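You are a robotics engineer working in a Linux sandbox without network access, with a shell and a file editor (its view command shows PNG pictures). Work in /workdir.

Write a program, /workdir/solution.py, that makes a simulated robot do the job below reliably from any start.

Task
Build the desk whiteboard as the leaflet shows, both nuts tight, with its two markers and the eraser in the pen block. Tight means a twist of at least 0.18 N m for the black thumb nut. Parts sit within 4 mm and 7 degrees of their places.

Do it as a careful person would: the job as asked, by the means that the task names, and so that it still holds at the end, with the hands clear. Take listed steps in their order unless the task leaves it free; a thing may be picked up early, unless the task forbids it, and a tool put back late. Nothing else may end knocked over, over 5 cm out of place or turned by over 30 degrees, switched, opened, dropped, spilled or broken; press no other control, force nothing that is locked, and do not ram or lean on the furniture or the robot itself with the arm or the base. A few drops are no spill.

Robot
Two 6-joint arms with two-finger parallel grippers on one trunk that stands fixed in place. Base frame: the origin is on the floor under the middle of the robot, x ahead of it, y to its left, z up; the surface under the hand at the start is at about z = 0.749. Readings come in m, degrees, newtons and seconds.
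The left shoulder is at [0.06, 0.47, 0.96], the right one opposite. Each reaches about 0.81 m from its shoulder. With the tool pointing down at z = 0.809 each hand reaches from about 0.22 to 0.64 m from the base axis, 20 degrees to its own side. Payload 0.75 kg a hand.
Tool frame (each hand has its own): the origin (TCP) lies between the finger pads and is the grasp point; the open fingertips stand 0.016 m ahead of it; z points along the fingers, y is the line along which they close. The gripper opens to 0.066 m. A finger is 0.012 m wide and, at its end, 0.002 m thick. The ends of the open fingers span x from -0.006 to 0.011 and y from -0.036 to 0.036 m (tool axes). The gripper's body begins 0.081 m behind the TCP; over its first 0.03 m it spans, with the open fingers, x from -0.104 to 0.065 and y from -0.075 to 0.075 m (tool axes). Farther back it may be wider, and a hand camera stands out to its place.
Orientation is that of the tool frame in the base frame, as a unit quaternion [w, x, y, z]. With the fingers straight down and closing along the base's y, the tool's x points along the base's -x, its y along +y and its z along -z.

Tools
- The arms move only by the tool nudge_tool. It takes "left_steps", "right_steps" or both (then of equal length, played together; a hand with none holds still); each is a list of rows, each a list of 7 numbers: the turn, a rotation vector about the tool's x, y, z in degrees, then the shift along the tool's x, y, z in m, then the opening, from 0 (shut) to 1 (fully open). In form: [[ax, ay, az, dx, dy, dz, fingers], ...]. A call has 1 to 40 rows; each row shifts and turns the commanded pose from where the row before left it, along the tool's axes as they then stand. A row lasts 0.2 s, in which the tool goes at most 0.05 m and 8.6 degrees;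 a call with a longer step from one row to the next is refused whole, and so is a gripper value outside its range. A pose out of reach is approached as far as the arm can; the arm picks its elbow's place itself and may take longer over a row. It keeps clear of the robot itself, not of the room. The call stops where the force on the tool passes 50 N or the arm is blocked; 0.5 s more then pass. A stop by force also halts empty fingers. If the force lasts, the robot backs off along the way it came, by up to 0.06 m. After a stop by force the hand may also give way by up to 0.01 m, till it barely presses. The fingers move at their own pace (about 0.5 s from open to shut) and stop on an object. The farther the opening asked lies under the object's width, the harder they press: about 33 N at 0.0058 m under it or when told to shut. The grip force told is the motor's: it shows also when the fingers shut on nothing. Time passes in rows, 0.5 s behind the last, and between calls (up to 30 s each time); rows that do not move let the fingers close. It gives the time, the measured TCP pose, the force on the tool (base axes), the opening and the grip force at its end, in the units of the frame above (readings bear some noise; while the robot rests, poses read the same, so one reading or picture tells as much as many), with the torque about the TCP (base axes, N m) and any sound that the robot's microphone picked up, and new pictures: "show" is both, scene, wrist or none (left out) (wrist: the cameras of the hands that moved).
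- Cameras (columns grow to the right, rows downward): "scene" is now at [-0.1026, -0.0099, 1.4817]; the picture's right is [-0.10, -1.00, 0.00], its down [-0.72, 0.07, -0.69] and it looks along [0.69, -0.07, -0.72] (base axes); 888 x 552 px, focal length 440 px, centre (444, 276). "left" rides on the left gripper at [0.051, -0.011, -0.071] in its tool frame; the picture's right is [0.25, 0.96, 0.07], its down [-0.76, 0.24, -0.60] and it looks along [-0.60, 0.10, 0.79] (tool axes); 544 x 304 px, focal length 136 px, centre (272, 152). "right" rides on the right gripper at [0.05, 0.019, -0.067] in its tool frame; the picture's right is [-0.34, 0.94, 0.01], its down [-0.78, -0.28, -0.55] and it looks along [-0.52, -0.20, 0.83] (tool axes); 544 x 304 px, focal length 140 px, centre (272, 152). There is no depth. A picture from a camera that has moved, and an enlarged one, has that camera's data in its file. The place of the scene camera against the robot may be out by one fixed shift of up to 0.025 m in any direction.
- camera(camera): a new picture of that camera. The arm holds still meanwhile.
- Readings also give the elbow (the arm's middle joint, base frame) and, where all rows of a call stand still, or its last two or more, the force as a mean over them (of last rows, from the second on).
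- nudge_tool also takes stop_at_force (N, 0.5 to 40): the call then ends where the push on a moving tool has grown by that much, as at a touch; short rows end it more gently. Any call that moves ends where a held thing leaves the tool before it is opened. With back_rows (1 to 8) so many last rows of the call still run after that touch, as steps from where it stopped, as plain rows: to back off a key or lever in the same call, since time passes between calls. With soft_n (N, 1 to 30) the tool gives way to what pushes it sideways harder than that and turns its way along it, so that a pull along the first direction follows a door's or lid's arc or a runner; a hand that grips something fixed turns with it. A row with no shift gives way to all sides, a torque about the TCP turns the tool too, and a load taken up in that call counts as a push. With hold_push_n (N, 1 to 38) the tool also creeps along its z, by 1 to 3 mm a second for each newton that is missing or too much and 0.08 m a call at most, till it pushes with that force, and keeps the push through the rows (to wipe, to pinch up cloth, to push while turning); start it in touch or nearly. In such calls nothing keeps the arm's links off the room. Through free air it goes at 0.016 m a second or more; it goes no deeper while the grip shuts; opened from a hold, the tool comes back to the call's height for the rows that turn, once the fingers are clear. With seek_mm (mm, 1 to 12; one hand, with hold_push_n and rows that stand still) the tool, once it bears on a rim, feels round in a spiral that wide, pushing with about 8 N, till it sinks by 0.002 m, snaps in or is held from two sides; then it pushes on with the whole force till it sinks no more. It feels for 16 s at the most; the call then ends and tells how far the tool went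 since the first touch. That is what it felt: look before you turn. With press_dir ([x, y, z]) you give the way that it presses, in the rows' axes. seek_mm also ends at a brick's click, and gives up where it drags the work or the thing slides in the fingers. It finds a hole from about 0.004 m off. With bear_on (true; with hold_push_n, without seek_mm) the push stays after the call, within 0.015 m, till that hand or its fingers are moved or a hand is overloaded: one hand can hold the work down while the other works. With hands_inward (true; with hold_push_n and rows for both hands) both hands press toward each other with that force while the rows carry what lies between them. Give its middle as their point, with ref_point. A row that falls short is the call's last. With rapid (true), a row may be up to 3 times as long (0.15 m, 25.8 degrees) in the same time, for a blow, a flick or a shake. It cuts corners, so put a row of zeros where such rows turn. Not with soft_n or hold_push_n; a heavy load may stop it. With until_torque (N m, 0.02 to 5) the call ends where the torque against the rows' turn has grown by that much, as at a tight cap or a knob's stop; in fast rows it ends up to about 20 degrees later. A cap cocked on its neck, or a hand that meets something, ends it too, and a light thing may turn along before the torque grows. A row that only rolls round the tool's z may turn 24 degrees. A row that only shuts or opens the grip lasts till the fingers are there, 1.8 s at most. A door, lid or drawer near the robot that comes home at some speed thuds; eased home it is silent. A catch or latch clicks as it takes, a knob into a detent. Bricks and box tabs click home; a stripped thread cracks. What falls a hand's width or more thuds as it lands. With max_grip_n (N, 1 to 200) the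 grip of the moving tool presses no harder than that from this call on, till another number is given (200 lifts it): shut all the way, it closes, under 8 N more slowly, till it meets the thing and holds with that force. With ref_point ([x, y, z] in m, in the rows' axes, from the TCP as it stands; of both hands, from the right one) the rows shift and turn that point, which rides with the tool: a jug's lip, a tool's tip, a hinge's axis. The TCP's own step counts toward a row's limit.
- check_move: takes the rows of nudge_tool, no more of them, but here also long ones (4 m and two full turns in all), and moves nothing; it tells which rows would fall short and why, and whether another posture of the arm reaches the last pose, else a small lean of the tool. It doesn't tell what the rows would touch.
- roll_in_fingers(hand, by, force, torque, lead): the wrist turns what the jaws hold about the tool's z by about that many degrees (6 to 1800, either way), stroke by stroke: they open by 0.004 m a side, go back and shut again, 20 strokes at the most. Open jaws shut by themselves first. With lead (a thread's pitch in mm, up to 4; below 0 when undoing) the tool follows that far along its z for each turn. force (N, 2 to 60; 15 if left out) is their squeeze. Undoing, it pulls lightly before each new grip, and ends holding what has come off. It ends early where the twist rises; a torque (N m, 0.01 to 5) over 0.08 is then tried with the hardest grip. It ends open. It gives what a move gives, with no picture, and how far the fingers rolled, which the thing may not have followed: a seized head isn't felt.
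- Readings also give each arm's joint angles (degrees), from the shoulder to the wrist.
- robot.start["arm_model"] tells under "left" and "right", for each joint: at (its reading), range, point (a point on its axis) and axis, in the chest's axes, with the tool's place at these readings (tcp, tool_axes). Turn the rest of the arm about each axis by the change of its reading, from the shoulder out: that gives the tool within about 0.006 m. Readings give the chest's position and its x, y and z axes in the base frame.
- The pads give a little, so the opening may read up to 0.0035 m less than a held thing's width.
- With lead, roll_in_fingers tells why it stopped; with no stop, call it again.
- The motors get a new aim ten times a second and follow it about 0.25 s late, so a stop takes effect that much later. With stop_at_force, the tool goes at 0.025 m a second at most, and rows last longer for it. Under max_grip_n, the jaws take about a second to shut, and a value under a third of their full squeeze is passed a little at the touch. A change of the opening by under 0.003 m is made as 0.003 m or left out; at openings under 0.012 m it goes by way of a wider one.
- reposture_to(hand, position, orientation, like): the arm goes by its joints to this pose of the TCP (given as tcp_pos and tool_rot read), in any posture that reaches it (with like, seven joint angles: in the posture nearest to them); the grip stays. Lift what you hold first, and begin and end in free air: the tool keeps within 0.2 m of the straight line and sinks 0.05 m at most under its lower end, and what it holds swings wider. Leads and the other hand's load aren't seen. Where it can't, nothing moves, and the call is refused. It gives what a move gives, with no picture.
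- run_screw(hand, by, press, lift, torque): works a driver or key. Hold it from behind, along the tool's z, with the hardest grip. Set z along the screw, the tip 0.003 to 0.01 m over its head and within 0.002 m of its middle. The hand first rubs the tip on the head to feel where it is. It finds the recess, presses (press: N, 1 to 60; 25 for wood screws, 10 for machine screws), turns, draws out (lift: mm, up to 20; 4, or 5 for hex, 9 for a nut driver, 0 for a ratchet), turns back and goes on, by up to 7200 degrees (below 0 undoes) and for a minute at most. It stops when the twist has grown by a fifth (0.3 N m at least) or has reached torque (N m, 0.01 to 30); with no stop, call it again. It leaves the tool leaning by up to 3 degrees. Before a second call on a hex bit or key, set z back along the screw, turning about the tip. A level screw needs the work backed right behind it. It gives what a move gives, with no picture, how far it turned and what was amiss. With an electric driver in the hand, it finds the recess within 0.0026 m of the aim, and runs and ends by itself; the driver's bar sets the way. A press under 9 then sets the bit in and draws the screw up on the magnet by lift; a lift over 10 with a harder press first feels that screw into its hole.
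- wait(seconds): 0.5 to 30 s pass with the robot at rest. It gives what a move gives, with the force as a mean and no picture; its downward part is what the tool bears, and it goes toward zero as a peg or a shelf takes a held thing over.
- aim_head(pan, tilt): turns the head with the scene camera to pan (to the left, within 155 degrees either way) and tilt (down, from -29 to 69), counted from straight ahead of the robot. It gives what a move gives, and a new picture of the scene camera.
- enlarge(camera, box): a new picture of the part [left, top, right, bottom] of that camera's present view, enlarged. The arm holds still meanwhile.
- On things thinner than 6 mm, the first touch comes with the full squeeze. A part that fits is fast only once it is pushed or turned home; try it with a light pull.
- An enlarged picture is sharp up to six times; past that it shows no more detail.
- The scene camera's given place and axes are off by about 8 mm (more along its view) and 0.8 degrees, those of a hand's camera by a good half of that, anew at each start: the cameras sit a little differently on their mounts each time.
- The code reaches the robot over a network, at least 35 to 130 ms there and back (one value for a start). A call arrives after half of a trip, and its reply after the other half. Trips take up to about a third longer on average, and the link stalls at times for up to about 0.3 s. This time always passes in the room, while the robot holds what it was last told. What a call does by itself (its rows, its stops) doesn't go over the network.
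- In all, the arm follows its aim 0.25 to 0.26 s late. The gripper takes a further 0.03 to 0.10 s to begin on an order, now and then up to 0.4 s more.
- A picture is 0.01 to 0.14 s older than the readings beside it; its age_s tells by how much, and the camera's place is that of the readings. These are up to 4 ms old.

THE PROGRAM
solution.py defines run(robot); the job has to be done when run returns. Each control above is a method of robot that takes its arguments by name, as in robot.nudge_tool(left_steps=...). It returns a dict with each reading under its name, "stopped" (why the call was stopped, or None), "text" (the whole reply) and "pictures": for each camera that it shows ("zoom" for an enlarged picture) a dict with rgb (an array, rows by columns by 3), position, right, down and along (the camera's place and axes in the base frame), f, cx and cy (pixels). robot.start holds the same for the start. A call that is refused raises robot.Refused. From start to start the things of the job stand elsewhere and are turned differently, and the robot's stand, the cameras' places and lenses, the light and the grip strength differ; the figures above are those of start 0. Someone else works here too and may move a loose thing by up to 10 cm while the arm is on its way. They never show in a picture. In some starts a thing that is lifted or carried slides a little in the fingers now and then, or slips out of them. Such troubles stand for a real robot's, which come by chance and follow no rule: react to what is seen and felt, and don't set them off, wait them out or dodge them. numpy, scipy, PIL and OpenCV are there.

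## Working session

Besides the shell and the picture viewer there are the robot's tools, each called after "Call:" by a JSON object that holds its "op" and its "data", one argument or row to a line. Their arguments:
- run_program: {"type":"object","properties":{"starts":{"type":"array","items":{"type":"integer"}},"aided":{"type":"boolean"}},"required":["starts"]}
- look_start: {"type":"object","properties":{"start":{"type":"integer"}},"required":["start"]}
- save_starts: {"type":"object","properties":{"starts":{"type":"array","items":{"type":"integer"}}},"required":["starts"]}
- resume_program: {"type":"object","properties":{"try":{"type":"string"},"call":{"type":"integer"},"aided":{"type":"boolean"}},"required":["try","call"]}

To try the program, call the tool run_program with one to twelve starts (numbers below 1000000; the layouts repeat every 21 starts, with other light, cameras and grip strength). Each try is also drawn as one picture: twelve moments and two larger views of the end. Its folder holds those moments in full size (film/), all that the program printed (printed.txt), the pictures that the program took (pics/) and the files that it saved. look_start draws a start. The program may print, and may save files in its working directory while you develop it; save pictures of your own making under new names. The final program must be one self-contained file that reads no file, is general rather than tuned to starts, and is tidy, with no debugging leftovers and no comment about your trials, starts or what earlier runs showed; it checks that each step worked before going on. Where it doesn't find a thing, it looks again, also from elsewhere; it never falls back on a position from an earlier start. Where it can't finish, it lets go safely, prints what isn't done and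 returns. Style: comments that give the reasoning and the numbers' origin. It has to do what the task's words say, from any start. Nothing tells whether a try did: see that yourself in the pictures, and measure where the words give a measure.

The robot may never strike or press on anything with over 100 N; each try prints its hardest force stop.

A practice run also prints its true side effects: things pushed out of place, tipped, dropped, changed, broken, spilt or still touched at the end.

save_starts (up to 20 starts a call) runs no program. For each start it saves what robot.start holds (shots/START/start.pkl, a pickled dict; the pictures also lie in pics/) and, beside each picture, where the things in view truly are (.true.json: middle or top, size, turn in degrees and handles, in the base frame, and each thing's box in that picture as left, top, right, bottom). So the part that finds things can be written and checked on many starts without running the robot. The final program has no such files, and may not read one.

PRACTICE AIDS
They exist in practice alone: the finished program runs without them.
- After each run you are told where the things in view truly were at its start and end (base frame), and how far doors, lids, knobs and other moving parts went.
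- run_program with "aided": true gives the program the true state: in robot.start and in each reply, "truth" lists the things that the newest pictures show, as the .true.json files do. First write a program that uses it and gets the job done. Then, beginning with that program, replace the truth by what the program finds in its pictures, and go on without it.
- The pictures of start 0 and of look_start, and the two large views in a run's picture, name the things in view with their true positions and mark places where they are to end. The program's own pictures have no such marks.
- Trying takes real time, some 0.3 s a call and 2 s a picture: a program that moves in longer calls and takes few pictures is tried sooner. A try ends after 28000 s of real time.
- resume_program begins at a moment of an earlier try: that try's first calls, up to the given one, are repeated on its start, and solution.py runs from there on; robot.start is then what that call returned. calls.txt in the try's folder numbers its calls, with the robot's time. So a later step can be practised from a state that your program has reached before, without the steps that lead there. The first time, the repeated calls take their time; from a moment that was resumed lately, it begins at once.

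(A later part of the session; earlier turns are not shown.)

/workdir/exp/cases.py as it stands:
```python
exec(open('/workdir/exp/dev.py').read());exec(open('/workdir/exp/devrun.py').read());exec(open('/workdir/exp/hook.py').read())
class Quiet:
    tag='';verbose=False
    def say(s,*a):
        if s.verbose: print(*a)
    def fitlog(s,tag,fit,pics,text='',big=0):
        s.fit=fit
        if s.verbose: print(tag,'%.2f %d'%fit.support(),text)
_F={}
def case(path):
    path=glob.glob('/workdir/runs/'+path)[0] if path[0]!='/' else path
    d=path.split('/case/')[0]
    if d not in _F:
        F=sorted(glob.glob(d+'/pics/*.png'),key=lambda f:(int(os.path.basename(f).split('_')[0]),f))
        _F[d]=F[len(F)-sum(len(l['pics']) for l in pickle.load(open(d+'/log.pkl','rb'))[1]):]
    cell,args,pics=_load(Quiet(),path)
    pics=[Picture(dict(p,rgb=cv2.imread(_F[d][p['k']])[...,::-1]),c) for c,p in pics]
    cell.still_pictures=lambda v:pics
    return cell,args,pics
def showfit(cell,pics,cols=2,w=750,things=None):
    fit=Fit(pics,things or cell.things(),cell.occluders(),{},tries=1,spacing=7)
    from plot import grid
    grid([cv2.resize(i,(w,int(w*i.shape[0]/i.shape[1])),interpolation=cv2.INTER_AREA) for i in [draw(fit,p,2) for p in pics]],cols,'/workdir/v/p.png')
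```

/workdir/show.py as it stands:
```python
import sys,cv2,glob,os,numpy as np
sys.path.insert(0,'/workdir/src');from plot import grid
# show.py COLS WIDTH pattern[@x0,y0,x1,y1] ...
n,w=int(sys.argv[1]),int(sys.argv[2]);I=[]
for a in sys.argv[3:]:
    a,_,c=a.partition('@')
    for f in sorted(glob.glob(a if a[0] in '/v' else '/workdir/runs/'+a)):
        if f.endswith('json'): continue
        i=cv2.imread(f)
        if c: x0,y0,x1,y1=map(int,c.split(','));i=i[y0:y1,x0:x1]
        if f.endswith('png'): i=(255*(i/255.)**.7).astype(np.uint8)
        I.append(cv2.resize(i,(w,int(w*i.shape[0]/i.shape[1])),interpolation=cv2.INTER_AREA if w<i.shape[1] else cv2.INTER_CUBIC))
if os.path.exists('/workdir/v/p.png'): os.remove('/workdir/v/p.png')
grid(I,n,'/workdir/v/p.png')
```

```bash
cd /workdir; awk '/===== cork/{p=1} p' runs/037_start119/out.txt | grep -v "fit \|mates\|slid" | cut -c1-190 | head -120
```

```text
[327 t478 w781 c92] ===== cork
[333 t478 w788 c93]     foot [ 0.19  0.16 -0.02] [2.26 0.23 0.65] 0.76
[339 t487 w800 c96]   plan cork direct inf take 3.0 build [5.84 3.43] best 15.0 right [-0.   47.68 22.89] z [-0.  0. -1.] y [ 1.  0. -0.] span 6
[339 t487 w801 c97]   plan cork direct inf take 3.0 build [5.84 3.43] best 15.0 right [-0.   47.68 22.89] z [-0.  0. -1.] y [ 1.  0. -0.] span 6
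[340 t496 w808 c97]     pre err [ 0.41 -0.1   0.43 -0.19 -0.24 -0.23] F [0. 0. 4.] M [-0.08  0.21 -0.02] gap 14.8
[344 t498 w810 c97]     crept
[348 t499 w814 c98]     moved [ 0.17 -0.02  0.14 -0.06  0.02  0.02] least 0.74
[349 t501 w816 c98]     near err [ 0.52  0.4  -0.04 -0.15 -0.21 -0.21] F [2. 0. 3.] M [-0.01  0.24 -0.08] gap 14.8
[350 t503 w817 c98]     at err [ 0.09  0.02 -0.03 -0.15  0.07  0.05] F [3. 0. 4.] M [-0.02  0.26 -0.08] gap 14.8
[351 t504 w819 c98]     shut on 5.7 err [ 0.39  0.17 -0.15  0.06  0.02  0.18] F [5. 2. 6.] M [-0.15  0.37  0.02] gap 4.6
[352 t507 w823 c98]   !! nudge_tool ['stopped in row 7 (right hand): the held thing left the tool; the commanded pose is now the measured one']
Setback: the right arm was stopped: stopped in row 7 (right hand): the held thing left the tool; the commanded pose is now the measured one
[352 t507 w823 c98] SETBACK the right arm was stopped: stopped in row 7 (right hand): the held thing left the tool; the commanded pose is now the measured one heed:1046 < send:1012 < follow:
[363 t514 w836 c98]     foot [ 0.01  0.03 -0.01] [2.26 0.26 0.64] 0.76
[363 t514 w837 c99]   search cork m 17.6 s 0.72 True  [ -72. -290.   17.] up [0. 0. 1.]
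[369 t524 w849 c102]   plan cork direct inf take 3.7 build [5.84 3.43] best 15.7 right [-0.   71.52 22.89] z [ 0.  0. -1.] y [ 1.  0. -0.] span 6
[369 t524 w850 c103]   plan cork direct inf take 3.7 build [5.84 3.43] best 15.6 right [-0.   71.52 22.89] z [ 0.  0. -1.] y [ 1.  0. -0.] span 6
[370 t530 w854 c103]     pre err [ 0.66 -1.06  1.46 -0.13 -0.07  0.1 ] F [2. 1. 4.] M [-0.18  0.18  0.05] gap 20.4
[374 t532 w859 c103]     moved [-0.01  0.01  0.03  0.08  0.05  0.01] least 0.73
[375 t534 w860 c103]     near err [-0.35  0.11 -0.4  -0.12  0.17  0.27] F [2. 1. 5.] M [-0.08  0.2  -0.01] gap 20.4
[376 t535 w861 c103]     at err [ 0.18  0.14 -0.72 -0.18  0.08  0.2 ] F [1. 0. 4.] M [-0.05  0.28 -0.08] gap 20.4
[377 t536 w864 c103]     shut on 5.7 err [ 0.23 -0.25 -0.97 -0.    0.08 -0.01] F [6. 2. 7.] M [-0.2   0.27  0.07] gap 4.5
[378 t538 w867 c103]     lifted err [-0.02 -0.23 -0.23  0.11 -0.03 -0.11] F [ 1.  0. -8.] M [ 0.18 -0.2  -0.03] gap 4.5
[381 t540 w870 c104]     usual 0.81 91 rare 0.81 90 merit 73.3 73.5 [-0.13 -0.08  0.12  0.04  0.02  0.02]
[381 t540 w871 c104]   build right inf end [0. 0.] [0. 0. 0. 0. 0. 0.]
[381 t540 w871 c104]   hand over [  5.68 -25.24  16.69] z [-0.87  0.5  -0.  ] y [ 0. -0. -1.] [[59.0, 28.0, 65.0, -15.0, 43.0, 33.0], [-24.0, 10.0, 86.0, -58.0, 55.0, 23.0]]
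[385 t549 w882 c104]     usual 0.73 126 rare 0.74 125 merit 37.0 37.5 [ 0.04  0.03  0.15  0.01 -0.04 -0.02]
[388 t557 w892 c104]     pre err [ 0.59 -0.34  0.71 -0.09 -0.43  0.07] F [-9.  3. -3.] M [-0.1  -0.05  0.24] gap 48.3
[392 t559 w895 c104]     crept
[396 t560 w900 c105]     usual 0.78 186 rare 0.78 187 merit 74.4 74.5 [ 0.03  0.01  0.32 -0.01 -0.05 -0.04]
[397 t563 w903 c105]     near err [-0.19 -0.16 -0.4   0.09 -0.07 -0.39] F [-10.   6.  -2.] M [ 0.14  0.09 -0.29] gap 48.3
[398 t564 w904 c105]     at err [-0.34  0.72 -0.2  -0.1  -0.05 -0.  ] F [-10.   7.  -2.] M [ 0.14  0.06 -0.29] gap 48.3
[399 t566 w906 c105]     shut on 33.4 err [ 0.31 -0.49 -0.12  0.04  0.34  0.29] F [-12.   5.   0.] M [-0.2  -0.09  0.24] gap 32.2
[401 t568 w909 c105]     open err [-0.13  0.69 -0.95 -0.05  0.16 -0.25] F [-4. -4.  1.] M [ 0.07 -0.05  0.03] gap 19.5
[407 t577 w918 c105]     crept
[410 t578 w921 c106]     usual 0.79 143 rare 0.79 143 merit 52.2 52.2 [-0.07  0.   -0.01 -0.    0.   -0.  ]
[410 t578 w922 c106]   build left 5.5 end [24.    0.44] [-51.  49.  62. 127.  32. 138.]
[417 t596 w945 c107]     usual 0.85 245 rare 0.85 245 merit 151.9 151.5 [-0.06 -0.04 -0.05  0.01  0.05 -0.03]
[418 t600 w948 c107]     near err [-0.6  -0.26 -1.43 -0.03  0.12 -0.18] F [ 0. -1.  4.] M [ 0.02  0.24 -0.08] gap 32.2 h 169.6 keys [ -0.29  -2.01 -12.44  -1.02  -1.67   0.01]
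[423 t602 w955 c108]     usual 0.87 243 rare 0.87 242 merit 203.6 203.3 [-0.    0.02  0.03 -0.01 -0.03  0.01]
[424 t605 w958 c108]     arrive [ 0.17  0.22 -1.69  0.2  -0.26 -0.  ] bias [ 0.    0.07  0.18  0.37  0.17 -0.29]
[424 t605 w958 c108]     entry err [ 0.17  0.22 -1.69  0.2  -0.26 -0.  ] F [ 3. -3.  2.] M [0.   0.15 0.02] gap 32.2 h 161.9 keys [  0.31  -1.5  -11.68   0.24  -1.19   0.  ]
[425 t608 w964 c108]     to 138 err [ 0.55  0.91  0.89 -0.06 -0.04  0.3 ] F [-6.  6. -2.] M [-0.02 -0.19  0.09] gap 32.2 h 138.8 keys [ 0.18  0.89 -0.24  1.34  0.89  0.  ]
[430 t610 w972 c110]     usual 0.87 225 rare 0.87 226 merit 225.3 225.5 [ 0.02  0.    0.    0.   -0.    0.01]
[430 t610 w973 c110]     inside? err [ 0.45  0.83  0.9  -0.09 -0.    0.31] F [-4.  5. -1.] M [-0.02 -0.17  0.03] gap 32.2 h 138.7 keys [ 0.14  0.81 -0.39  0.8   0.82  0.  ]
[431 t613 w979 c110]     to 118 err [ 0.32  0.24  0.09 -0.01  0.11  0.15] F [-10.  10.   4.] M [ 0.06  0.25 -0.16] gap 32.2 h 117.9 keys [ 0.08  0.23 -0.02  0.66  0.23  0.  ]
[432 t615 w982 c110]     to 98 err [-0.23  0.19  0.71 -0.01  0.03  0.06] F [-10.  10.   5.] M [ 0.06  0.28 -0.12] gap 32.2 h 98.5 keys [-0.31  0.22 -0.04 -0.09  0.22  0.  ]
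[433 t616 w984 c110]     to 78 err [-0.3  -0.04  0.36  0.46 -0.21  0.09] F [-7.  8.  2.] M [ 0.   -0.28  0.06] gap 33.0 h 78.9 keys [-0.36  0.12  0.   -0.01  0.13 -1.71]
[434 t618 w992 c110]     to 58 err [-0.67 -0.71  0.18  0.14 -0.09 -0.12] F [-12.  11.   5.] M [-0.09 -0.3   0.15] gap 33.2 h 58.2 keys [-0.51 -0.62  0.   -0.97 -0.62 -0.53]
[435 t620 w998 c110]     to 38 err [-3.15 -2.29 -0.44  0.06 -0.17 -0.21] F [-12.  10.   6.] M [-0.03 -0.26  0.19] gap 33.0 h 37.4 keys [-2.95 -2.03  0.   -3.76 -2.03 -0.19]
[436 t622 w1004 c110]     to 24 err [-2.53 -3.26 -0.51 -0.05 -0.22 -0.33] F [-12.  10.   7.] M [ 0.02 -0.18  0.17] gap 32.1 h 23.6 keys [-2.22 -3.07 -0.27 -3.48 -3.07 -0.  ]
[438 t623 w1008 c110]     usual 0.68 103 rare 0.91 104 merit 95.8 115.8 [ 0.09 -0.03  0.12 -0.01  1.07  0.03]
[438 t623 w1008 c110]     splay 5.5
[440 t626 w1015 c110]     open err [-0.12  0.04 -0.71 -0.17  0.38 -0.03] F [-6.  6.  7.] M [-0.05  0.12  0.04] gap 40.7
[444 t637 w1026 c110]     foot [-0.19 -0.21  0.03] [2.07 0.06 0.67] 0.83
[448 t639 w1030 c110]     crept
[452 t640 w1034 c111]     evident 0.91 0.50 colour 1.00
[452 t640 w1034 c111]   seated [ 0.18 -0.04 -0.01 -0.06 -0.1   0.03] h 0.1 sup 0 least 1.00
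[454 t642 w1036 c111]     usual 0.76 203 rare 0.74 177 merit 117.7 117.8 [ 0.02  0.07  0.02  0.02 -0.02  0.1 ]
[454 t642 w1036 c111]     splay 0.5
[454 t642 w1036 c111] ===== upper rail
[460 t642 w1043 c112]     foot [ 0.23  0.25 -0.04] [2.3  0.31 0.63] 0.75
[463 t650 w1050 c114]     crept
[469 t653 w1058 c117]   plan rail direct inf take 1.4 build [4.17 2.87] best 12.2 left [  0.   -38.14   6.68] z [-0. -0. -1.] y [ 1. -0. -0.] span 13
[469 t653 w1061 c118]   plan rail direct inf take 1.4 build [4.17 2.87] best 12.2 left [  0.   -38.14   6.68] z [-0. -0. -1.] y [ 1. -0. -0.] span 13
[470 t662 w1067 c118]     pre err [-0.19  0.23 -0.32  0.09  0.04 -0.24] F [-12.   7.   3.] M [ 0.04  0.31 -0.07] gap 28.7
[474 t664 w1071 c119]     moved [-0.42 -0.04  0.87  0.66  0.56  0.11] least 0.68
[475 t666 w1072 c119]     near err [ 2.06 -1.05 -0.12 -0.06 -0.19  0.09] F [-13.   7.   1.] M [-0.18 -0.24  0.04] gap 28.7
[476 t668 w1073 c119]     at err [ 0.05  0.48  0.04  0.08 -0.13  0.04] F [ 2. -1.  4.] M [0.08 0.23 0.  ] gap 28.7
[477 t669 w1075 c119]     shut on 13.4 err [-0.04  0.36 -0.34  0.05 -0.17 -0.07] F [ 5. -2.  5.] M [ 0.22  0.27 -0.08] gap 12.2
[478 t671 w1078 c119]     lifted err [-0.87  0.52 -1.3   0.2   0.04  0.23] F [ 1.  0. -7.] M [-0.19 -0.24  0.04] gap 12.2
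[481 t672 w1082 c119]     usual 0.76 174 rare 0.77 171 merit 88.9 88.4 [-0.4   0.06  0.41  0.1  -0.09  0.03]
[481 t672 w1082 c119]   build left inf end [0. 0.] [0. 0. 0. 0. 0. 0.]
[481 t672 w1082 c120]   hand over [-10.94  24.59   6.68] z [ 0.97 -0.26  0.  ] y [ 0.  0. -1.] [[-53.0, 23.0, 64.0, -25.0, 46.0, 14.0], [81.0, 12.0, 114.0, -104.0, 68.0, -13.0]]
[485 t680 w1092 c120]     usual 0.85 257 rare 0.85 256 merit 85.9 86.0 [-1.05  0.03  0.52  0.02  0.14 -0.02]
[486 t688 w1099 c120]     pre err [ 0.83 -0.79 -0.49  0.05  0.07 -0.13] F [-2. -8.  1.] M [ 0.1  -0.05 -0.27] gap 28.6
[490 t690 w1103 c121]     usual 0.83 312 rare 0.83 312 merit 112.9 112.9 [-0.01  0.03  0.03 -0.02 -0.01  0.02]
[491 t692 w1106 c121]     near err [ 0.31 -0.12  0.02  0.02 -0.18  0.08] F [-2. -8.  1.] M [ 0.09 -0.07 -0.3 ] gap 28.6
[492 t694 w1107 c121]     at err [-0.13  0.46  0.63  0.2  -0.1   0.01] F [-3. -8.  1.] M [ 0.11 -0.03 -0.31] gap 28.6
[493 t695 w1108 c121]     shut on 13.4 err [ 0.79  0.15  0.8   0.17 -0.07 -0.11] F [-3. -9.  1.] M [ 0.03  0.02 -0.01] gap 12.5
[495 t698 w1110 c121]     open err [-0.18  0.29 -0.21 -0.2  -0.17  0.05] F [ 13. -16.   4.] M [ 0.28  0.08 -0.15] gap 27.2
[500 t705 w1119 c121]     crept
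[503 t706 w1122 c122]     usual 0.78 215 rare 0.78 215 merit 51.1 51.1 [-0.07 -0.   -0.08  0.02  0.04 -0.01]
[503 t706 w1122 c122]   build right 2.9 end [24.  0.] [  43.   35.   91. -144.   43. -118.]
[509 t715 w1135 c123]     usual 0.80 332 rare 0.80 332 merit 159.6 161.2 [-0.33 -0.04  0.24  0.02 -0.07 -0.01]
[510 t718 w1138 c123]     near err [ 0.02 -0.69 -0.44  0.01 -0.13  0.06] F [2. 2. 4.] M [-0.06  0.27  0.01] gap 12.5 h 137.2 keys [ -0.12  -2.14 -12.38   0.06  -1.79   0.  ]
[515 t720 w1143 c124]     usual 0.81 344 rare 0.81 344 merit 176.1 176.1 [-0.06 -0.04  0.12  0.04 -0.06 -0.01]
[516 t723 w1146 c124]     arrive [ 0.16 -0.22 -0.34 -0.06 -0.17 -0.06] bias [-0.04  0.1   0.04 -0.21  0.16  0.1 ]
[516 t723 w1146 c124]     entry err [ 0.16 -0.22 -0.34 -0.06 -0.17 -0.06] F [1. 0. 4.] M [-0.04  0.32  0.01] gap 12.5 h 130.4 keys [  0.34  -1.71 -12.67   0.06  -1.35   0.  ]
[517 t727 w1152 c124]     to 104 err [-0.13  0.12 -0.55  0.11  0.19  0.21] F [2. 2. 4.] M [-0.04  0.25  0.  ] gap 12.5 h 104.1 keys [-0.64  0.19  0.    0.19  0.19 -0.49]
[522 t728 w1160 c125]     usual 0.77 305 rare 0.77 304 merit 173.2 174.6 [-0.06 -0.01  0.17 -0.08 -0.06 -0.03]
[522 t728 w1160 c126]     inside? err [-0.28  0.08 -0.56  0.1   0.19  0.22] F [1. 2. 3.] M [-0.05  0.3   0.01] gap 12.5 h 105.0 keys [-0.16  0.83  0.   -0.27  0.83 -0.55]
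[523 t731 w1167 c126]     to 84 err [-0.24  0.37 -0.04 -0.03 -0.    0.03] F [-8. -6.  6.] M [-0.06  0.26 -0.02] gap 12.5 h 84.4 keys [-0.28  0.39 -0.12 -0.17  0.39  0.  ]
[524 t733 w1171 c126]     to 64 err [ 0.46 -0.24  1.21 -0.2  -0.18 -0.12] F [-8. -6.  5.] M [-0.11  0.29 -0.01] gap 12.5 h 66.0 keys [ 0.77 -0.33 -0.84  0.28 -0.33  0.  ]
[525 t734 w1173 c126]     to 44 err [ 1.53 -0.12  1.23 -0.23 -0.14 -0.26] F [-7. -7.  5.] M [-0.06  0.34 -0.01] gap 12.5 h 46.1 keys [ 2.16 -0.32 -0.93  1.14 -0.32  0.  ]
[526 t736 w1177 c126]     to 24 err [ 0.54  0.06  1.09 -0.06  0.1   0.13] F [-7. -6.  6.] M [-0.08  0.27  0.  ] gap 12.5 h 25.6 keys [ 0.25  0.03 -0.21  0.73  0.03  0.  ]
[527 t738 w1181 c126]     to 24 err [ 0.55  0.14  1.53 -0.09  0.07  0.18] F [-7. -6.  6.] M [-0.08  0.29 -0.06] gap 12.5 h 25.6 keys [ 0.15  0.12 -0.32  0.82  0.13  0.  ]
[529 t739 w1186 c126]     usual 0.88 125 rare 0.89 150 merit 111.8 111.7 [-0.01  0.08 -0.02  0.02  0.01  0.13]
[529 t739 w1186 c126]     splay 0.3
[530 t740 w1190 c126]     open err [ 0.53 -0.    1.24  0.02 -0.02  0.13] F [-7. -6.  6.] M [-0.03  0.31  0.  ] gap 21.6
[534 t751 w1201 c126]     foot [-0.22 -0.24  0.05] [2.08 0.07 0.68] 0.84
[538 t752 w1205 c126]     crept
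[542 t754 w1209 c127]     evident 0.86 0.84 colour 1.00
[542 t754 w1209 c127]   seated [-1.53  0.74  1.95 -0.94 -0.08 -0.88] h 3.8 sup 0 least 1.00
[543 t754 w1211 c127]     evident 0.85 0.83 colour 1.00
[543 t754 w1211 c127]   seated [-1.57  0.75  2.01 -0.84 -0.06 -0.76] h 3.6 sup 0 least 1.00
Setback: the rail is not in its place
[543 t754 w1211 c127] SETBACK the rail is not in its place step:2835 < <lambda>:2939 < persist:2902
[552 t758 w1221 c127]     foot [ 0.24  0.24 -0.06] [2.32 0.31 0.62] 0.74
[559 t769 w1235 c131]   search rail m 0.0 s 0.00 False lean [38. -1. 98.] up [ 1.    0.09 -0.01]
[559 t769 w1235 c132]   search rail m 1.3 s 0.49 False  [ 56. -19.  23.] up [ 0. -0.  1.]
[559 t769 w1237 c133]   plan rail direct 10.1 take 7.2 build [4.18 2.88] best 10.1 right [0.   0.   6.68] z [0.88 0.24 0.41] y [ 0.39  0.11 -0.91] span 21
[559 t769 w1237 c133]   plan rail direct 10.1 take 7.2 build [4.18 2.88] best 10.1 right [0.   0.   6.68] z [0.88 0.24 0.41] y [ 0.39  0.11 -0.91] span 21
[560 t776 w1242 c133]     pre err [ 0.08  0.59  0.11 -0.23 -0.08  0.19] F [1. 3. 4.] M [-0.25  0.12  0.03] gap 29.5
[564 t778 w1245 c133]     crept
[568 t779 w1249 c134]     moved [-0.01 -0.05 -0.04 -0.01 -0.39 -0.05] least 0.68
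[569 t781 w1250 c134]     near err [ 0.79 -0.29  0.07  0.15  0.05 -0.09] F [-14. -12.   0.] M [-0.09  0.24 -0.03] gap 29.5
[570 t783 w1251 c134]     at err [ 0.47 -0.82  0.11 -0.07  0.04 -0.07] F [-15. -14.   0.] M [ 0.21 -0.13  0.01] gap 29.5
[571 t784 w1254 c134]     shut on 13.4 err [-1.36  1.71  0.11 -0.3  -0.07  0.78] F [-8. -6.  2.] M [-0.22  0.09  0.17] gap 15.3
[572 t786 w1261 c134]     lifted err [ -5.22   0.36 -19.76  -1.26   1.5    0.47] F [ 10.   7. -13.] M [0.29 0.12 0.3 ] gap 14.0
```

```bash
cd /workdir; awk '/^\[572/{p=1} p' runs/037_start119/out.txt | grep -v "fit \|mates\|usual" | cut -c1-190 | head -32; ls runs/037_start119/fit | awk -F_ '$1>=529 && $1<=610' | tr '\n' ' '; cat exp/posts.py | head -20; python3 exp/posts.py 037_start119 520 545
```

```text
[572 t786 w1261 c134]     lifted err [ -5.22   0.36 -19.76  -1.26   1.5    0.47] F [ 10.   7. -13.] M [0.29 0.12 0.3 ] gap 14.0
[575 t788 w1267 c134]     crept
[578 t789 w1274 c134]     slid [-0.86 -0.06  0.13 -5.38 -6.04 -1.82] least 0.60
[581 t791 w1283 c135]     slid [ 0.04  0.06  0.21 -0.66 -0.07  0.07] least 0.60
[581 t791 w1283 c135]   build right 2.8 end [16.  0.] [  52.   43.   67.  -90.   55. -161.]
Setback: the right hand is caught on something
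[581 t791 w1283 c135] SETBACK the right hand is caught on something go:1394 < bring:2687 < build_in:2811 < step:2830 < <lambda>:2939 < persist:2902
[594 t804 w1312 c135]     foot [-0.28 -0.15 -0.13] [2.04 0.16 0.49] 0.75
[594 t804 w1314 c137]   search rail m 10.9 s 0.49 True  [131. 417.  -2.] up [-0.08  1.    0.  ]
[602 t816 w1328 c140]   search rail m 0.5 s 0.43 False lean [119. 413.   8.] up [-0.07  0.91  0.4 ]
[602 t816 w1329 c141]   search rail m 0.6 s 0.48 False lean [149. 417.   2.] up [-0.08  0.86 -0.51]
Setback: the rail is not where it was seen
[602 t816 w1329 c141] SETBACK the rail is not where it was seen inspect:1891 < fetch:2792 < step:2830 < <lambda>:2939 < persist:2902
[612 t824 w1339 c142]     foot [-0.01 -0.01 -0.  ] [2.03 0.15 0.49] 0.75
[612 t824 w1344 c144]   search rail m 10.5 s 0.50 True  [131. 417.  -2.] up [-0.08  1.    0.  ]
[615 t832 w1348 c144]     crept
[618 t833 w1353 c145]   search rail m 0.7 s 0.51 False lean [-300. -146.   -2.] up [-0.08 -0.02  1.  ]
[623 t842 w1363 c147]   search rail m 2.3 s 0.54 True  [-46. -35.  23.] up [ 0. -0.  1.]
[630 t854 w1381 c149]   search rail m 0.0 s 0.00 False lean [-51. -30.  18.] up [-0.04 -0.01  1.  ]
[630 t854 w1383 c150]   search rail m 0.0 s 0.00 False lean [-51. -30.  18.] up [-0.04 -0.01  1.  ]
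[633 t863 w1389 c150]     crept
[636 t864 w1393 c151]   search rail m 1.2 s 0.51 False lean [-49. -42.  29.] up [0.33 0.07 0.94]
[640 t871 w1402 c153]   search rail m 0.0 s 0.00 False lean [-49. -42.  29.] up [0.33 0.07 0.94]
[643 t879 w1407 c153]     crept
[646 t880 w1411 c154]   search rail m 1.9 s 0.52 False lean [ -47. -157.   24.] up [-0.04 -0.    1.  ]
[650 t886 w1417 c155]   search rail m 0.0 s 0.00 False lean [ -47. -157.   24.] up [-0.04 -0.    1.  ]
[654 t891 w1422 c157]   search rail m 1.9 s 0.46 False  [-48. -32.  23.] up [ 0. -0.  1.]
[659 t897 w1429 c158]   search rail m 0.4 s 0.58 False  [-53. 136.  23.] up [ 0. -0. -1.]
Setback: the rail is not to be found
[660 t902 w1431 c158] SETBACK the rail is not to be found fetch:2790 < step:2830 < <lambda>:2939 < persist:2902
[669 t905 w1439 c159]     foot [ 0.   -0.02  0.01] [2.04 0.13 0.5 ] 0.75
[669 t905 w1441 c160]   search rail m 10.5 s 0.50 True  [131. 417.  -2.] up [-0.08  1.    0.  ]
0529_survey_splay.jpg 0542_survey_seated.jpg 0543_hanging.jpg 0555_survey_look.jpg 0559_inspect_rail.jpg 0568_survey_take.jpg 0578_survey_held.jpg 0581_survey_held.jpg 0598_survey_look.jpg 0602_inspect_rail.jpg exec(open('/workdir/exp/cases.py').read())
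def row(cell):
    ps=[p for p in cell.parts if p.name=='post' and p.parent is cell.foot]
    ps.sort(key=lambda p:-p.local[1,3])
    o=[]
    for p in ps:
        s=np.sign(p.local[1,3]);nom=pose(cell.scale*np.array((FRAME_X,s*POST_Y,PLATE)),rz(0 if s>0 else math.pi))
        top=apply(p.local,cell.scale*POST_BODY*EZ)-apply(nom,cell.scale*POST_BODY*EZ)
        o+=[*top[:2],tw(nom,p.local)[5]]
    return np.array(o)
if __name__=='__main__':
  for f in sorted(glob.glob('/workdir/runs/%s/case/*'%sys.argv[1])):
    n=int(os.path.basename(f)[:4])
    if int(sys.argv[2])<=n<=int(sys.argv[3]) and any(t in f for t in ('hover','near','inside','splay','seated','inspect')):
        cell=_load(Quiet(),f)[0];print(os.path.basename(f),row(cell),'foot',cell.foot.local[:2,3],'%.2f'%(heading(cell.foot.local)/DEG))
0522_inside.pkl [ 0.    0.   -0.33 -0.   -0.    0.2 ] foot [2.31 0.15] 0.63
0529_splay.pkl [ 0.    0.   -0.02 -0.   -0.   -0.05] foot [2.31 0.15] 0.63
0542_seated.pkl [-0.04 -0.   -0.14 -0.06 -0.14 -0.04] foot [ 2.08 -0.07] 0.68
```

```bash
cd /workdir; python3 show.py 2 800 '037_start119/fit/0542*' '037_start119/fit/0543*' '037_start119/fit/0559*' '037_start119/fit/0598*'; python3 -c "
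from PIL import Image; print(Image.open('/workdir/v/p.png').size)"
```

```text
(1600, 996)
```

View /workdir/v/p.png

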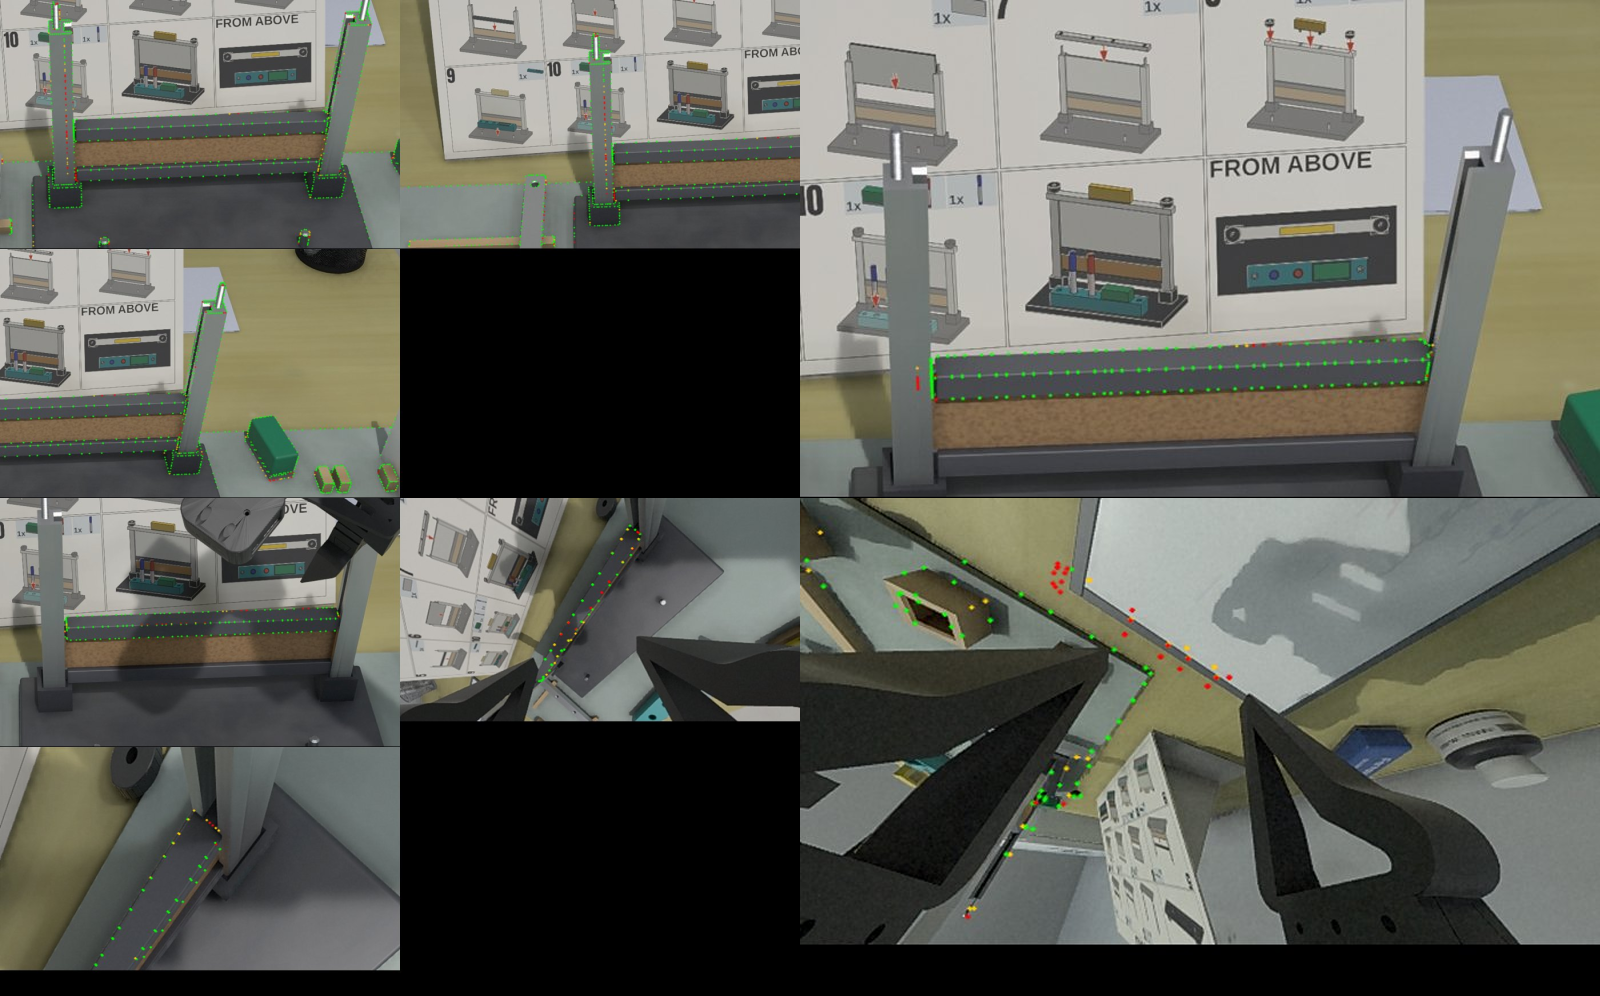

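```bash
cd /workdir; cat exp/cases.py; cat src/c_kit.py | sed -n 1,100p
```

```text
exec(open('/workdir/exp/dev.py').read());exec(open('/workdir/exp/devrun.py').read());exec(open('/workdir/exp/hook.py').read())
class Quiet:
    tag='';verbose=False
    def say(s,*a):
        if s.verbose: print(*a)
    def fitlog(s,tag,fit,pics,text='',big=0):
        s.fit=fit
        if s.verbose: print(tag,'%.2f %d'%fit.support(),text)
_F={}
def case(path):
    path=glob.glob('/workdir/runs/'+path)[0] if path[0]!='/' else path
    d=path.split('/case/')[0]
    if d not in _F:
        F=sorted(glob.glob(d+'/pics/*.png'),key=lambda f:(int(os.path.basename(f).split('_')[0]),f))
        _F[d]=F[len(F)-sum(len(l['pics']) for l in pickle.load(open(d+'/log.pkl','rb'))[1]):]
    cell,args,pics=_load(Quiet(),path)
    pics=[Picture(dict(p,rgb=cv2.imread(_F[d][p['k']])[...,::-1]),c) for c,p in pics]
    cell.still_pictures=lambda v:pics
    return cell,args,pics
def showfit(cell,pics,cols=2,w=750,things=None):
    fit=Fit(pics,things or cell.things(),cell.occluders(),{},tries=1,spacing=7)
    from plot import grid
    grid([cv2.resize(i,(w,int(w*i.shape[0]/i.shape[1])),interpolation=cv2.INTER_AREA) for i in [draw(fit,p,2) for p in pics]],cols,'/workdir/v/p.png')


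# ----------------------------------------------------------------------------
# The kit, measured from enlarged pictures. All parts share one scale, a few
# percent off these figures, which is measured anew on the board. Each part's
# frame lies as in the finished whiteboard: origin in the middle of its
# underside, x away from the robot, y to the left, z up. The foot's frame, with
# z = 0 on the framing board, is the one that places are given in.
# ----------------------------------------------------------------------------
PLATE, SOCKET_TOP, FRAME_X, POST_Y, STUD_Y = 16.0, 42.0, 35.0, 120.0, 123.0
POST_BODY, POST_LENGTH, SPAN = 195.0, 218.8, 232.4
RAIL, CORK, PANEL, BAR = 14.0, 35.0, 105.0, 12.0
PIN_X, PIN_Y, PIN_TOP = -36.0, 88.0, 34.0
BLOCK, PEG, BOARD = 28.0, 10.0, 9.0
HOLE_YS, POCKET_Y = (56.0, 16.0), -39.3
POST_TOP = PLATE + POST_BODY
SIDES = (1, -1)


def foot_shape(shape):
    shape.box(0, 0, 0, PLATE, 130, 300, 3.7)
    for side in SIDES:
        shape.box(FRAME_X, side * POST_Y, PLATE, SOCKET_TOP, 29, 29)
        shape.opening(FRAME_X, side * POST_Y, SOCKET_TOP, 21.5, 21.5)
        shape.rod(PIN_X, side * PIN_Y, PLATE, PIN_TOP - 1.6, 4)


def board_shape(shape):
    shape.box(-60, 0, -BOARD, 0, 320, 760, 1.7)
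    for x in (40, -40):                                 # holders of the posts
        shape.box(x, 350, 0, 26, 31.3, 31.3)
        shape.opening(x, 350, 26, 22, 22)
    for x in (-120, -185):                              # holders of the markers
        shape.box(x, 350, 0, 28, 30, 30)
        shape.ring(x, 350, 28, 7.9)
    for x in (10, -130):                                # bearers under the rails and the bar
        shape.box(x, 240, 0, 10, 9.6, 140)
    for x, y, side in itertools.product((20, -140), (-270, -335), SIDES):
        shape.box(x, y + side * 8.5, 0, 13.5, 24, 10)   # slots of the cork and the panel
    shape.box(-188, -170, 0, 14, 23.5, 83.5)            # holder of the sign


def post_shape(shape):
    # The groove faces -y. It is 7 wide and opens to 10.8 at the top.
    def section(half):
        return [(9, -9), (9, 9), (-9, 9), (-9, -9), (-half, -9), (-half, -3), (half, -3), (half, -9)]

    shape.outline(section(5.4), POST_BODY)
    shape.outline(section(3.5), 0)
    for x, y in section(3.5):
        shape.edge((x, y, 0), (x, y, POST_BODY - 2))
    shape.solid(0, 3, 0, POST_BODY, 18, 12)
    for side in SIDES:
        shape.solid(side * 6.25, -6, 0, POST_BODY - 1, 5.5, 6)
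    shape.rod(0, STUD_Y - POST_Y, POST_BODY, POST_LENGTH - 1.2, 2.9, rings=(0,))
    shape.ring(0, STUD_Y - POST_Y, POST_LENGTH, 2)


def rail_shape(shape):
    shape.slat([(7, 110), (3, 110), (3, SPAN / 2)], RAIL, 0.55)
    shape.solid(0, 0, 0, RAIL, RAIL, 220, 1)
    for side in SIDES:                                  # the tongues that run in the grooves
        shape.solid(0, side * (SPAN + 220) / 4, 0, RAIL, 6, (SPAN - 220) / 2)


def cork_shape(shape):
    shape.slat([(3, SPAN / 2)], CORK, 0.9)
    shape.solid(0, 0, 0, CORK, 6, SPAN, 1.2)


def panel_shape(shape):
    shape.slat([(3, SPAN / 2)], PANEL, 0.95)
    shape.solid(0, 0, 0, PANEL, 6, SPAN, 1.2)


def bar_shape(shape):
    shape.box(0, 0, 0, BAR, 20, 272)
    for y, side, z in itertools.product((30, STUD_Y), SIDES, (0, BAR)):
        shape.ring(0, side * y, z, 4.5)


def sign_shape(shape):
    shape.box(0, 0, PEG, 36, 12, 90.1, 1.1)
    for side in SIDES:
        shape.rod(0, side * 30, 0.8, PEG, 3, rings=(0,))


def nut_shape(shape):
    shape.rod(0, 0, 4.6, 14.5, 13.1, rings=(0,))
    shape.rod(0, 0, 0.5, 4.6, 8.6, rings=(0,))
    shape.ring(0, 0, 15, 12.55)                         # its faces end in chamfers of 0.5
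    for z in (0, 15):
        shape.ring(0, 0, z, 3.25)


def block_shape(shape):
    shape.box(0, 0, 0, BLOCK, 36, 200)
    for side, z in itertools.product(SIDES, (0, BLOCK)):
        shape.ring(0, side * PIN_Y, z, 5.45)
    for y in HOLE_YS:
```

```bash
cd /workdir; cat src/f_cell.py
```

```text
# ----------------------------------------------------------------------------
# The cell: arms, cameras and parts in one model. All that rests on the desk,
# and the scene camera too, is placed against the framing board (its frame is
# that of the foot at its place); the calibration says where that is for the arms.
# ----------------------------------------------------------------------------
class Calibration:
    """Board pose, scale and each arm's errors, from where the cameras saw themselves against the board."""

    # Per arm: the joints' zeros, the camera on its bracket and the shoulder's place.
    ARM = np.r_[np.array([1.2, 0.5, 0.4, 3, 1.5, 3]) * DEG, [4] * 3, [0.4 * DEG] * 3, [1.5] * 3]
    # Board place, yaw and scale come first; the task gives the desk's height to 1 cm.
    DOUBT = np.r_[300, 300, 10, 0.5, 0.05, ARM, ARM]
    UNMODELLED = spread(0.45, 0.13)

    def __init__(self, cell, told_eye):
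        self.cell, self.told_eye, self.sights = cell, told_eye, []
        self.begin = np.r_[cell.board.T[:2, 3], 749 + BOARD, heading(cell.board.T), 0.97, np.zeros(30)]
        self.x = self.begin.copy()
        self.solve()

    def of_arm(self, x, arm):
        part = x[5:20] if arm.side > 0 else x[20:]
        return part[:6], twisted(arm.mount, part[6:12]), shifted(arm.nominal, part[12:])

    def misses(self, x, sights):
        def in_room(T):
            return pose(x[:3], rz(x[3])) @ poses(T[..., :3, 3] * x[4], T[..., :3, :3])

        out = np.zeros((len(sights) + 1, 6))
        out[-1] = twist_between(in_room(self.unscaled(self.cell.eye.T)), self.told_eye)
        for arm in self.cell.arms:
            own = [k for k, sight in enumerate(sights) if sight[0] is arm]
            if own:
                zero, mount, base = self.of_arm(x, arm)
                seen = in_room(np.array([sights[k][2] for k in own])) @ inverse(mount)
                out[own] = twist_between(seen, forward(base, np.array([sights[k][1] for k in own]) + zero))
        return out

    def slopes(self, sights):
        here = self.misses(self.x, sights)
        steps = 1e-4 * self.DOUBT
        return here, np.stack([self.misses(self.x + step, sights) - here for step in np.diag(steps)], -1) / steps

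    def unscaled(self, T):
        local = inverse(self.cell.board.T) @ T
        return pose(local[:3, 3] / self.cell.scale, local[:3, :3])

    def sight(self, arm, cov):
        return arm, arm.read, self.unscaled(arm.camera.T), np.linalg.inv(cov + self.UNMODELLED)

    def solve(self):
        # The scene camera's told place: 8 mm and 0.8 degrees off, and shifted by up to 25 mm.
        weights = np.array([s[3] for s in self.sights] + [np.linalg.inv(spread(15, 0.8))])
        for n in range(7):
            miss, J = self.slopes(self.sights)
            # A picture that was matched wrongly must not count: weigh down what stays far off.
            size = np.einsum("ni,nij,nj->n", miss, weights, miss)
            W = weights / (1 + size / (20 * 10 ** max(0, 4 - n)))[:, None, None]
            self.cov = np.linalg.inv(np.einsum("nia,nib->ab", J, W @ J) + np.diag(self.DOUBT ** -2.0))
            self.x -= self.cov @ (np.einsum("nia,nij,nj->a", J, W, miss) + (self.x - self.begin) / self.DOUBT ** 2)
        self.cell.board.T = pose(self.x[:3], rz(self.x[3]))
        self.cell.rescale(self.x[4])
        for arm in self.cell.arms:
            arm.zero, arm.camera.local, arm.base = self.of_arm(self.x.copy(), arm)
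            arm.root = arm.base
            arm.place_hand()

    def carry(self, shift):
        """The board has been pushed: against it, all that the cameras saw before has moved by this."""
        change = self.unscaled(shift @ self.cell.board.T)
        self.sights = [(arm, q, change @ T, weight) for arm, q, T, weight in self.sights]
        self.solve()

    def doubt(self, arm):
        """Covariance of that hand's pose against the board."""
        J = self.slopes([self.sight(arm, 0)])[1][0]
        return J @ self.cov @ J.T + self.UNMODELLED


def sliding(mm, degrees):
    return spread([mm, mm, 0.02], [0.01, 0.01, degrees])


def leaning_down(most, count):
    """Random attitudes of a tool that points down to within so many degrees."""
    turns = RANDOM.uniform(-math.pi, math.pi, (2, count))
    return about(2, turns[0]) @ about(1, RANDOM.uniform(180 - most, 180, count) * DEG) @ about(2, turns[1])


def put_back(places):
    for body, local in places.items():
        body.local = local


def block_of(hulls):
    shape = Shape()
    shape.boxes = np.column_stack([hulls, np.zeros(len(hulls))])
    return shape.done()


class Cell:
    LINK_SHAPES = [block_of(hulls) for hulls in ARM_HULLS]
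    DECK = Body("deck", block_of(TRUNK[:3]))

    def __init__(self, robot):
        self.robot, self.scale = robot, 0.97
        self.arms = [Arm(robot, "left"), Arm(robot, "right")]
        self.board = Part("framing board", board_shape, self.scale)
        self.foot = Part("foot", foot_shape, self.scale, self.board)
        data = robot.start["pictures"]["scene"]
        self.eye = Camera("scene", data, camera_pose(data), self.board)
        self.parts, self.calibration = [], None

    def other(self, arm):
        return self.arms[arm is self.arms[0]]

    def things(self):
        return [self.foot, self.board] + [p for p in self.parts if p.found]

    def resting(self):
        return [b for b in self.things() if self.board in b.chain()]

    def landmarks(self):
        return [b for b in self.resting() if not b.sways]

    def rescale(self, scale):
        for body in self.parts + [self.eye]:
            if self.board in body.chain():
                body.local = pose(body.local[:3, 3] * scale / self.scale, body.local[:3, :3])
        for body in self.parts + [self.foot, self.board]:
            body.shape = made(body.recipe, scale)
        self.scale = scale

    def spot(self, x, y, z):
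        return apply(self.board.T, self.scale * np.stack([x, y, z], -1))

    # Seeing.

    def occluders(self):
        robot = []
        for arm in self.arms:
            *frames, tool = links(arm.root, arm.q)
            robot += [Body("link", shape, T, margin=4) for shape, T in zip(self.LINK_SHAPES, frames)]
            camera = np.r_[apply(arm.camera.local, -14 * EZ), 12, 12, 12]
            robot.append(Body("hand", block_of(np.vstack([fingers(arm.gap), PALM[:3], camera])), None, arm.hand, 0.5))
        return self.things() + robot + [self.DECK]

    def snap(self, camera, points=None, most=6.0, border=12):
        """A picture, enlarged at most so many times, that just takes in these points."""
        lens = camera.lens
        if points is not None:
            uv = np.clip(lens.project(np.reshape(points, (-1, 3)))[0], 0, lens.size)
            zoom = min(most, (lens.size / (np.ptp(uv, axis=0) + 2 * border)).min())
            if zoom > 1.15:
                half = lens.size / zoom / 2
                middle = np.clip((uv.min(0) + uv.max(0)) / 2, half, lens.size - half)
                reply = self.robot.enlarge(camera=camera.name, box=np.r_[middle - half, middle + half].tolist())
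                return Picture(reply["pictures"]["zoom"], camera)
        return Picture(self.robot.camera(camera=camera.name)["pictures"][camera.name], camera)

    def read_arms(self):
        """Read both arms anew; tells how far a hand has moved since its last reading."""
        before, reply = [arm.hand.T for arm in self.arms], self.robot.wait(seconds=0.5)
        for arm in self.arms:
            arm.note(reply)
        return max(norm((T - arm.hand.T)[:3, 3]) for T, arm in zip(before, self.arms))

    def still_pictures(self, views):
        # A joint that sticks may give way by millimetres seconds later; the pictures then don't belong together.
        for _ in range(3):
            pictures = [self.snap(*view) for view in views]
            if self.read_arms() < 0.5:
                break
            self.robot.say("    crept")  #DEV
        return pictures

    def sight(self, arm):
        """Find the hand against the things on the desk, and let the calibration learn from it."""
        doubt = 2 * self.calibration.doubt(arm) + spread(1, 0.3)
        pictures, things, others = [self.snap(arm.camera)], self.landmarks(), self.occluders()
        fit = Fit(pictures, things, others, {arm.hand: doubt}, tries=60 if doubt[0, 0] > 30 else 12, spacing=6)
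        if fit.support()[1] > 60:
            points = np.vstack([p.points for p in fit.probes])
            nearest = np.argsort(np.linalg.norm(points - arm.camera.T[:3, 3], axis=1))[:len(points) // 2]
            pictures.append(self.snap(arm.camera, np.median(points[nearest], axis=0), 1.8))
            fit = Fit(pictures, things, others, {arm.hand: spread(2, 0.5)}, tries=4, spacing=7)
            good = fit.support()[0] > 0.52
            self.robot.fitlog("sight", fit, pictures, str(twist_between(forward(arm.root, arm.q), arm.hand.T) * [1, 1, 1, 57, 57, 57]))  #DEV
            if good:
                self.calibration.sights.append(self.calibration.sight(arm, 4 * fit.cov))
                self.calibration.solve()
                return True
        arm.place_hand()
        return False

    def follow_board(self, picture):
        """The board is heavier, but loose as well. The scene camera stays put, so it tells of a shift."""
        before, others = self.eye.T, self.occluders()
        still = Fit([picture], [self.board], others, {}, tries=1, spacing=6)
        moved = Fit([picture], [self.board], others, {self.eye: doubt_about(self.eye, self.board.T, sliding(8, 1.5))}, spacing=6)
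        if moved.support()[0] > still.support()[0] + 0.06:
            self.robot.say("  BOARD MOVED", tw(self.eye.T @ inverse(before) @ self.board.T, self.board.T), still.support(), moved.support())  #DEV
            self.calibration.carry(self.eye.T @ inverse(before))
        else:
            self.eye.T = before

    def survey(self, priors, views, mishap=None):
        """Measure the bodies in priors in new pictures, and the hands that see or hold them as well.

        mishap ({body: covariance}) is a rare, bigger move; it is believed where it fits clearly better."""
        pictures, others = self.still_pictures(views), self.occluders()
        involved = {node for body in [*priors, *(p.camera for p in pictures)] for node in body.chain()}
        arms = [arm for arm in self.arms if arm.hand in involved]
        seen = [*priors, *(b for b in self.landmarks() if b not in priors)]
        priors = {**priors, **{arm.hand: arm.doubt + arm.play() for arm in arms}}
        before = {node: node.local for node in priors}
        fit = Fit(pictures, seen, others, priors, tries=10, spacing=7)
        if mishap:
            usual = {node: node.local for node in priors}
            put_back(before)
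            rare = Fit(pictures, seen, others, {**priors, **mishap}, tries=24, spacing=7)
            body = list(mishap)[0]; self.robot.say("    usual %.2f %d rare %.2f %d" % (*fit.support(body), *rare.support(body)), "merit %.1f %.1f" % (fit.merit(), rare.merit()), tw(usual[body], body.local))  #DEV
            if rare.merit() > fit.merit() + 5:
                fit = rare
            else:
                put_back(usual)
        self.robot.fitlog("survey " + self.robot.tag, Fit(pictures, self.things(), others, {}, tries=1), pictures, " ".join("%s %.2f %d" % (b.name, *fit.support(b)) for b in priors if b.shape) + "".join(" trim" + str(tw(forward(a.base, a.q), a.hand.T)) for a in arms))  #DEV
        for arm in arms:
            arm.trim()
        return fit

    # Moving.

    def obstacles(self, arm=None, without=()):
        """All that stands in an arm's way; with arm None, the other arm is left out."""
        sets = [placed(np.eye(4), TRUNK)]
        if self.board.found:
            sets += [boxes_of([b for b in self.resting() if b not in without]), placed(self.board.T, surroundings(self.scale))]
            sets += [placed(T, part.shape.hulls) for part in self.parts if part not in without for T in part.haunts]
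        else:
            sets.append(placed(np.eye(4), spans((200, 1200, -1200, 1200, 0, 1000))))      # no part stands higher
        if arm:
            other = self.other(arm)
            sets.append(arm_boxes(other.root, other.q, other.gap, other.load if other.load not in without else None, 4))
        return joined(sets)

    def go(self, arm, goal, margin=28.0, pace=0.85):
        """Free travel to a posture. Close to its ends the way may be as narrow as they are."""
        if arm.lost_track:
            arm.relax()
        elif arm.lag() > 10:
            arm.lost_track = True
            raise Setback(f"the {arm.name} hand is caught on something")
        arm.refresh()
        arm.root, arm.way_out = arm.base, None
        arm.place_hand()
        start, fixed = arm.planned, self.obstacles(arm)
        gap = arm.gap if arm.load else max(arm.gap, arm.opening)

        def room(q):
            return clearance(arm_boxes(arm.root, q, gap, arm.load), fixed, margin + 1)

        ends = np.array([start, goal])
        narrow = np.minimum(room(ends) - 1.5, 0.4 * margin)
        least = min(0, slack(ends).min() - 1)

        def free(a, b):
            q = a + np.linspace(0, 1, int(np.abs(b - a) @ LEVER / 22) + 2)[:, None] * (b - a)
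            away = np.linalg.norm((q[:, None] - ends) * LEVER, axis=2)
            need = np.minimum(margin, (narrow + 0.15 * away).min(1))
            return (slack(q).min() >= least and (room(q[::4]) >= need[::4]).all() and (room(q) >= need).all()
                    and own_room(q, arm.load).min() > 0)

        def exits(q):
            T = forward(arm.root, q)
            return [backward(arm.root, up(back(T, a), b), np.sign(q[4])) for a, b in ((50, 0), (0, 70), (50, 90), (30, 200))]

        while not (corners := route(start, goal, free, exits)):
            margin, narrow = 0.65 * margin, np.minimum(narrow, 0.26 * margin)
            if margin < 10:
                raise Setback(f"the {arm.name} arm has no free way")
        arm.bias = arm.bias * math.exp(-norm((goal - start) * LEVER) / 400)
        arm.travel(corners, pace * (0.7 if arm.load else 1))
        arm.way_out = forward(arm.root, goal)
        if self.calibration:
            arm.doubt = 3 * self.calibration.doubt(arm) + spread(0.5, 0.1)

    def park(self, arm):
        # Out to its side, where it hides nothing from the scene camera and leaves the desk to the other arm.
        q = np.array([12 * arm.side, -20, 100, 0, 75, 0]) * DEG
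        if arm.flip < 0:
            q[3:5] = math.copysign(150 * DEG, arm.planned[3]), -q[4]
        q[5] = np.clip(arm.planned[5], -2.5, 2.5)
        if norm((q - arm.planned) * LEVER) > 60:
            self.go(arm, q)

    def viewpoints(self, arm, targets, distances, margin, count=400):
        """Random postures from which the hand's camera looks down on one of the targets."""
        target = np.reshape(targets, (-1, 3))[RANDOM.integers(np.size(targets) // 3, size=count)]
        R = leaning_down(85, count)
        # The fingers fill the bottom of the picture, so the target is put a little over its middle.
        sight = R @ arm.mount[:3, :3] @ unit(np.array([0, -0.3, 1]))
        T = poses(target - RANDOM.uniform(*distances, (count, 1)) * sight - R @ arm.mount[:3, 3], R)
        q = np.vstack([backward(arm.base, T[sight[:, 2] < -0.6], flip) for flip in SIDES])
        q = q[ease(q) > 5]
        q = q[own_room(q) > 5]
        return q[clearance(arm_boxes(arm.base, q, OPEN, arm.load), self.obstacles(arm), margin + 1) > margin]

    def tour(self, arm):
        """Look at the board from postures that differ widely, till the arm's errors are known."""
        targets = [self.spot(x, arm.side * y, 0) for x in (-110, -50, 10) for y in (-20, 80, 180, 260)]
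        been, good = [], sum(sight[0] is arm for sight in self.calibration.sights)
        for _ in range(18):
            margin = 35 + 45 / (1 + good) ** 2
            q = self.viewpoints(arm, targets, (170, 280), margin, 900)
            way = np.abs(q - arm.planned).max(1) + 0.5 * (q[:, 4] * arm.flip < 0)
            news = np.linalg.norm((q[:, None] - np.array(been)) * [2, 2, 1.5, 0.8, 1, 0.6], axis=2).min(1) if been else 0
            been.append(q[np.argmax(np.minimum(news, 2.2) - 0.5 * way)])
            self.go(arm, been[-1], margin - 5)
            good += self.sight(arm)
            if good >= 10:
                return self.park(arm)
        raise Setback(f"the {arm.name} hand's camera does not make out the board")
```

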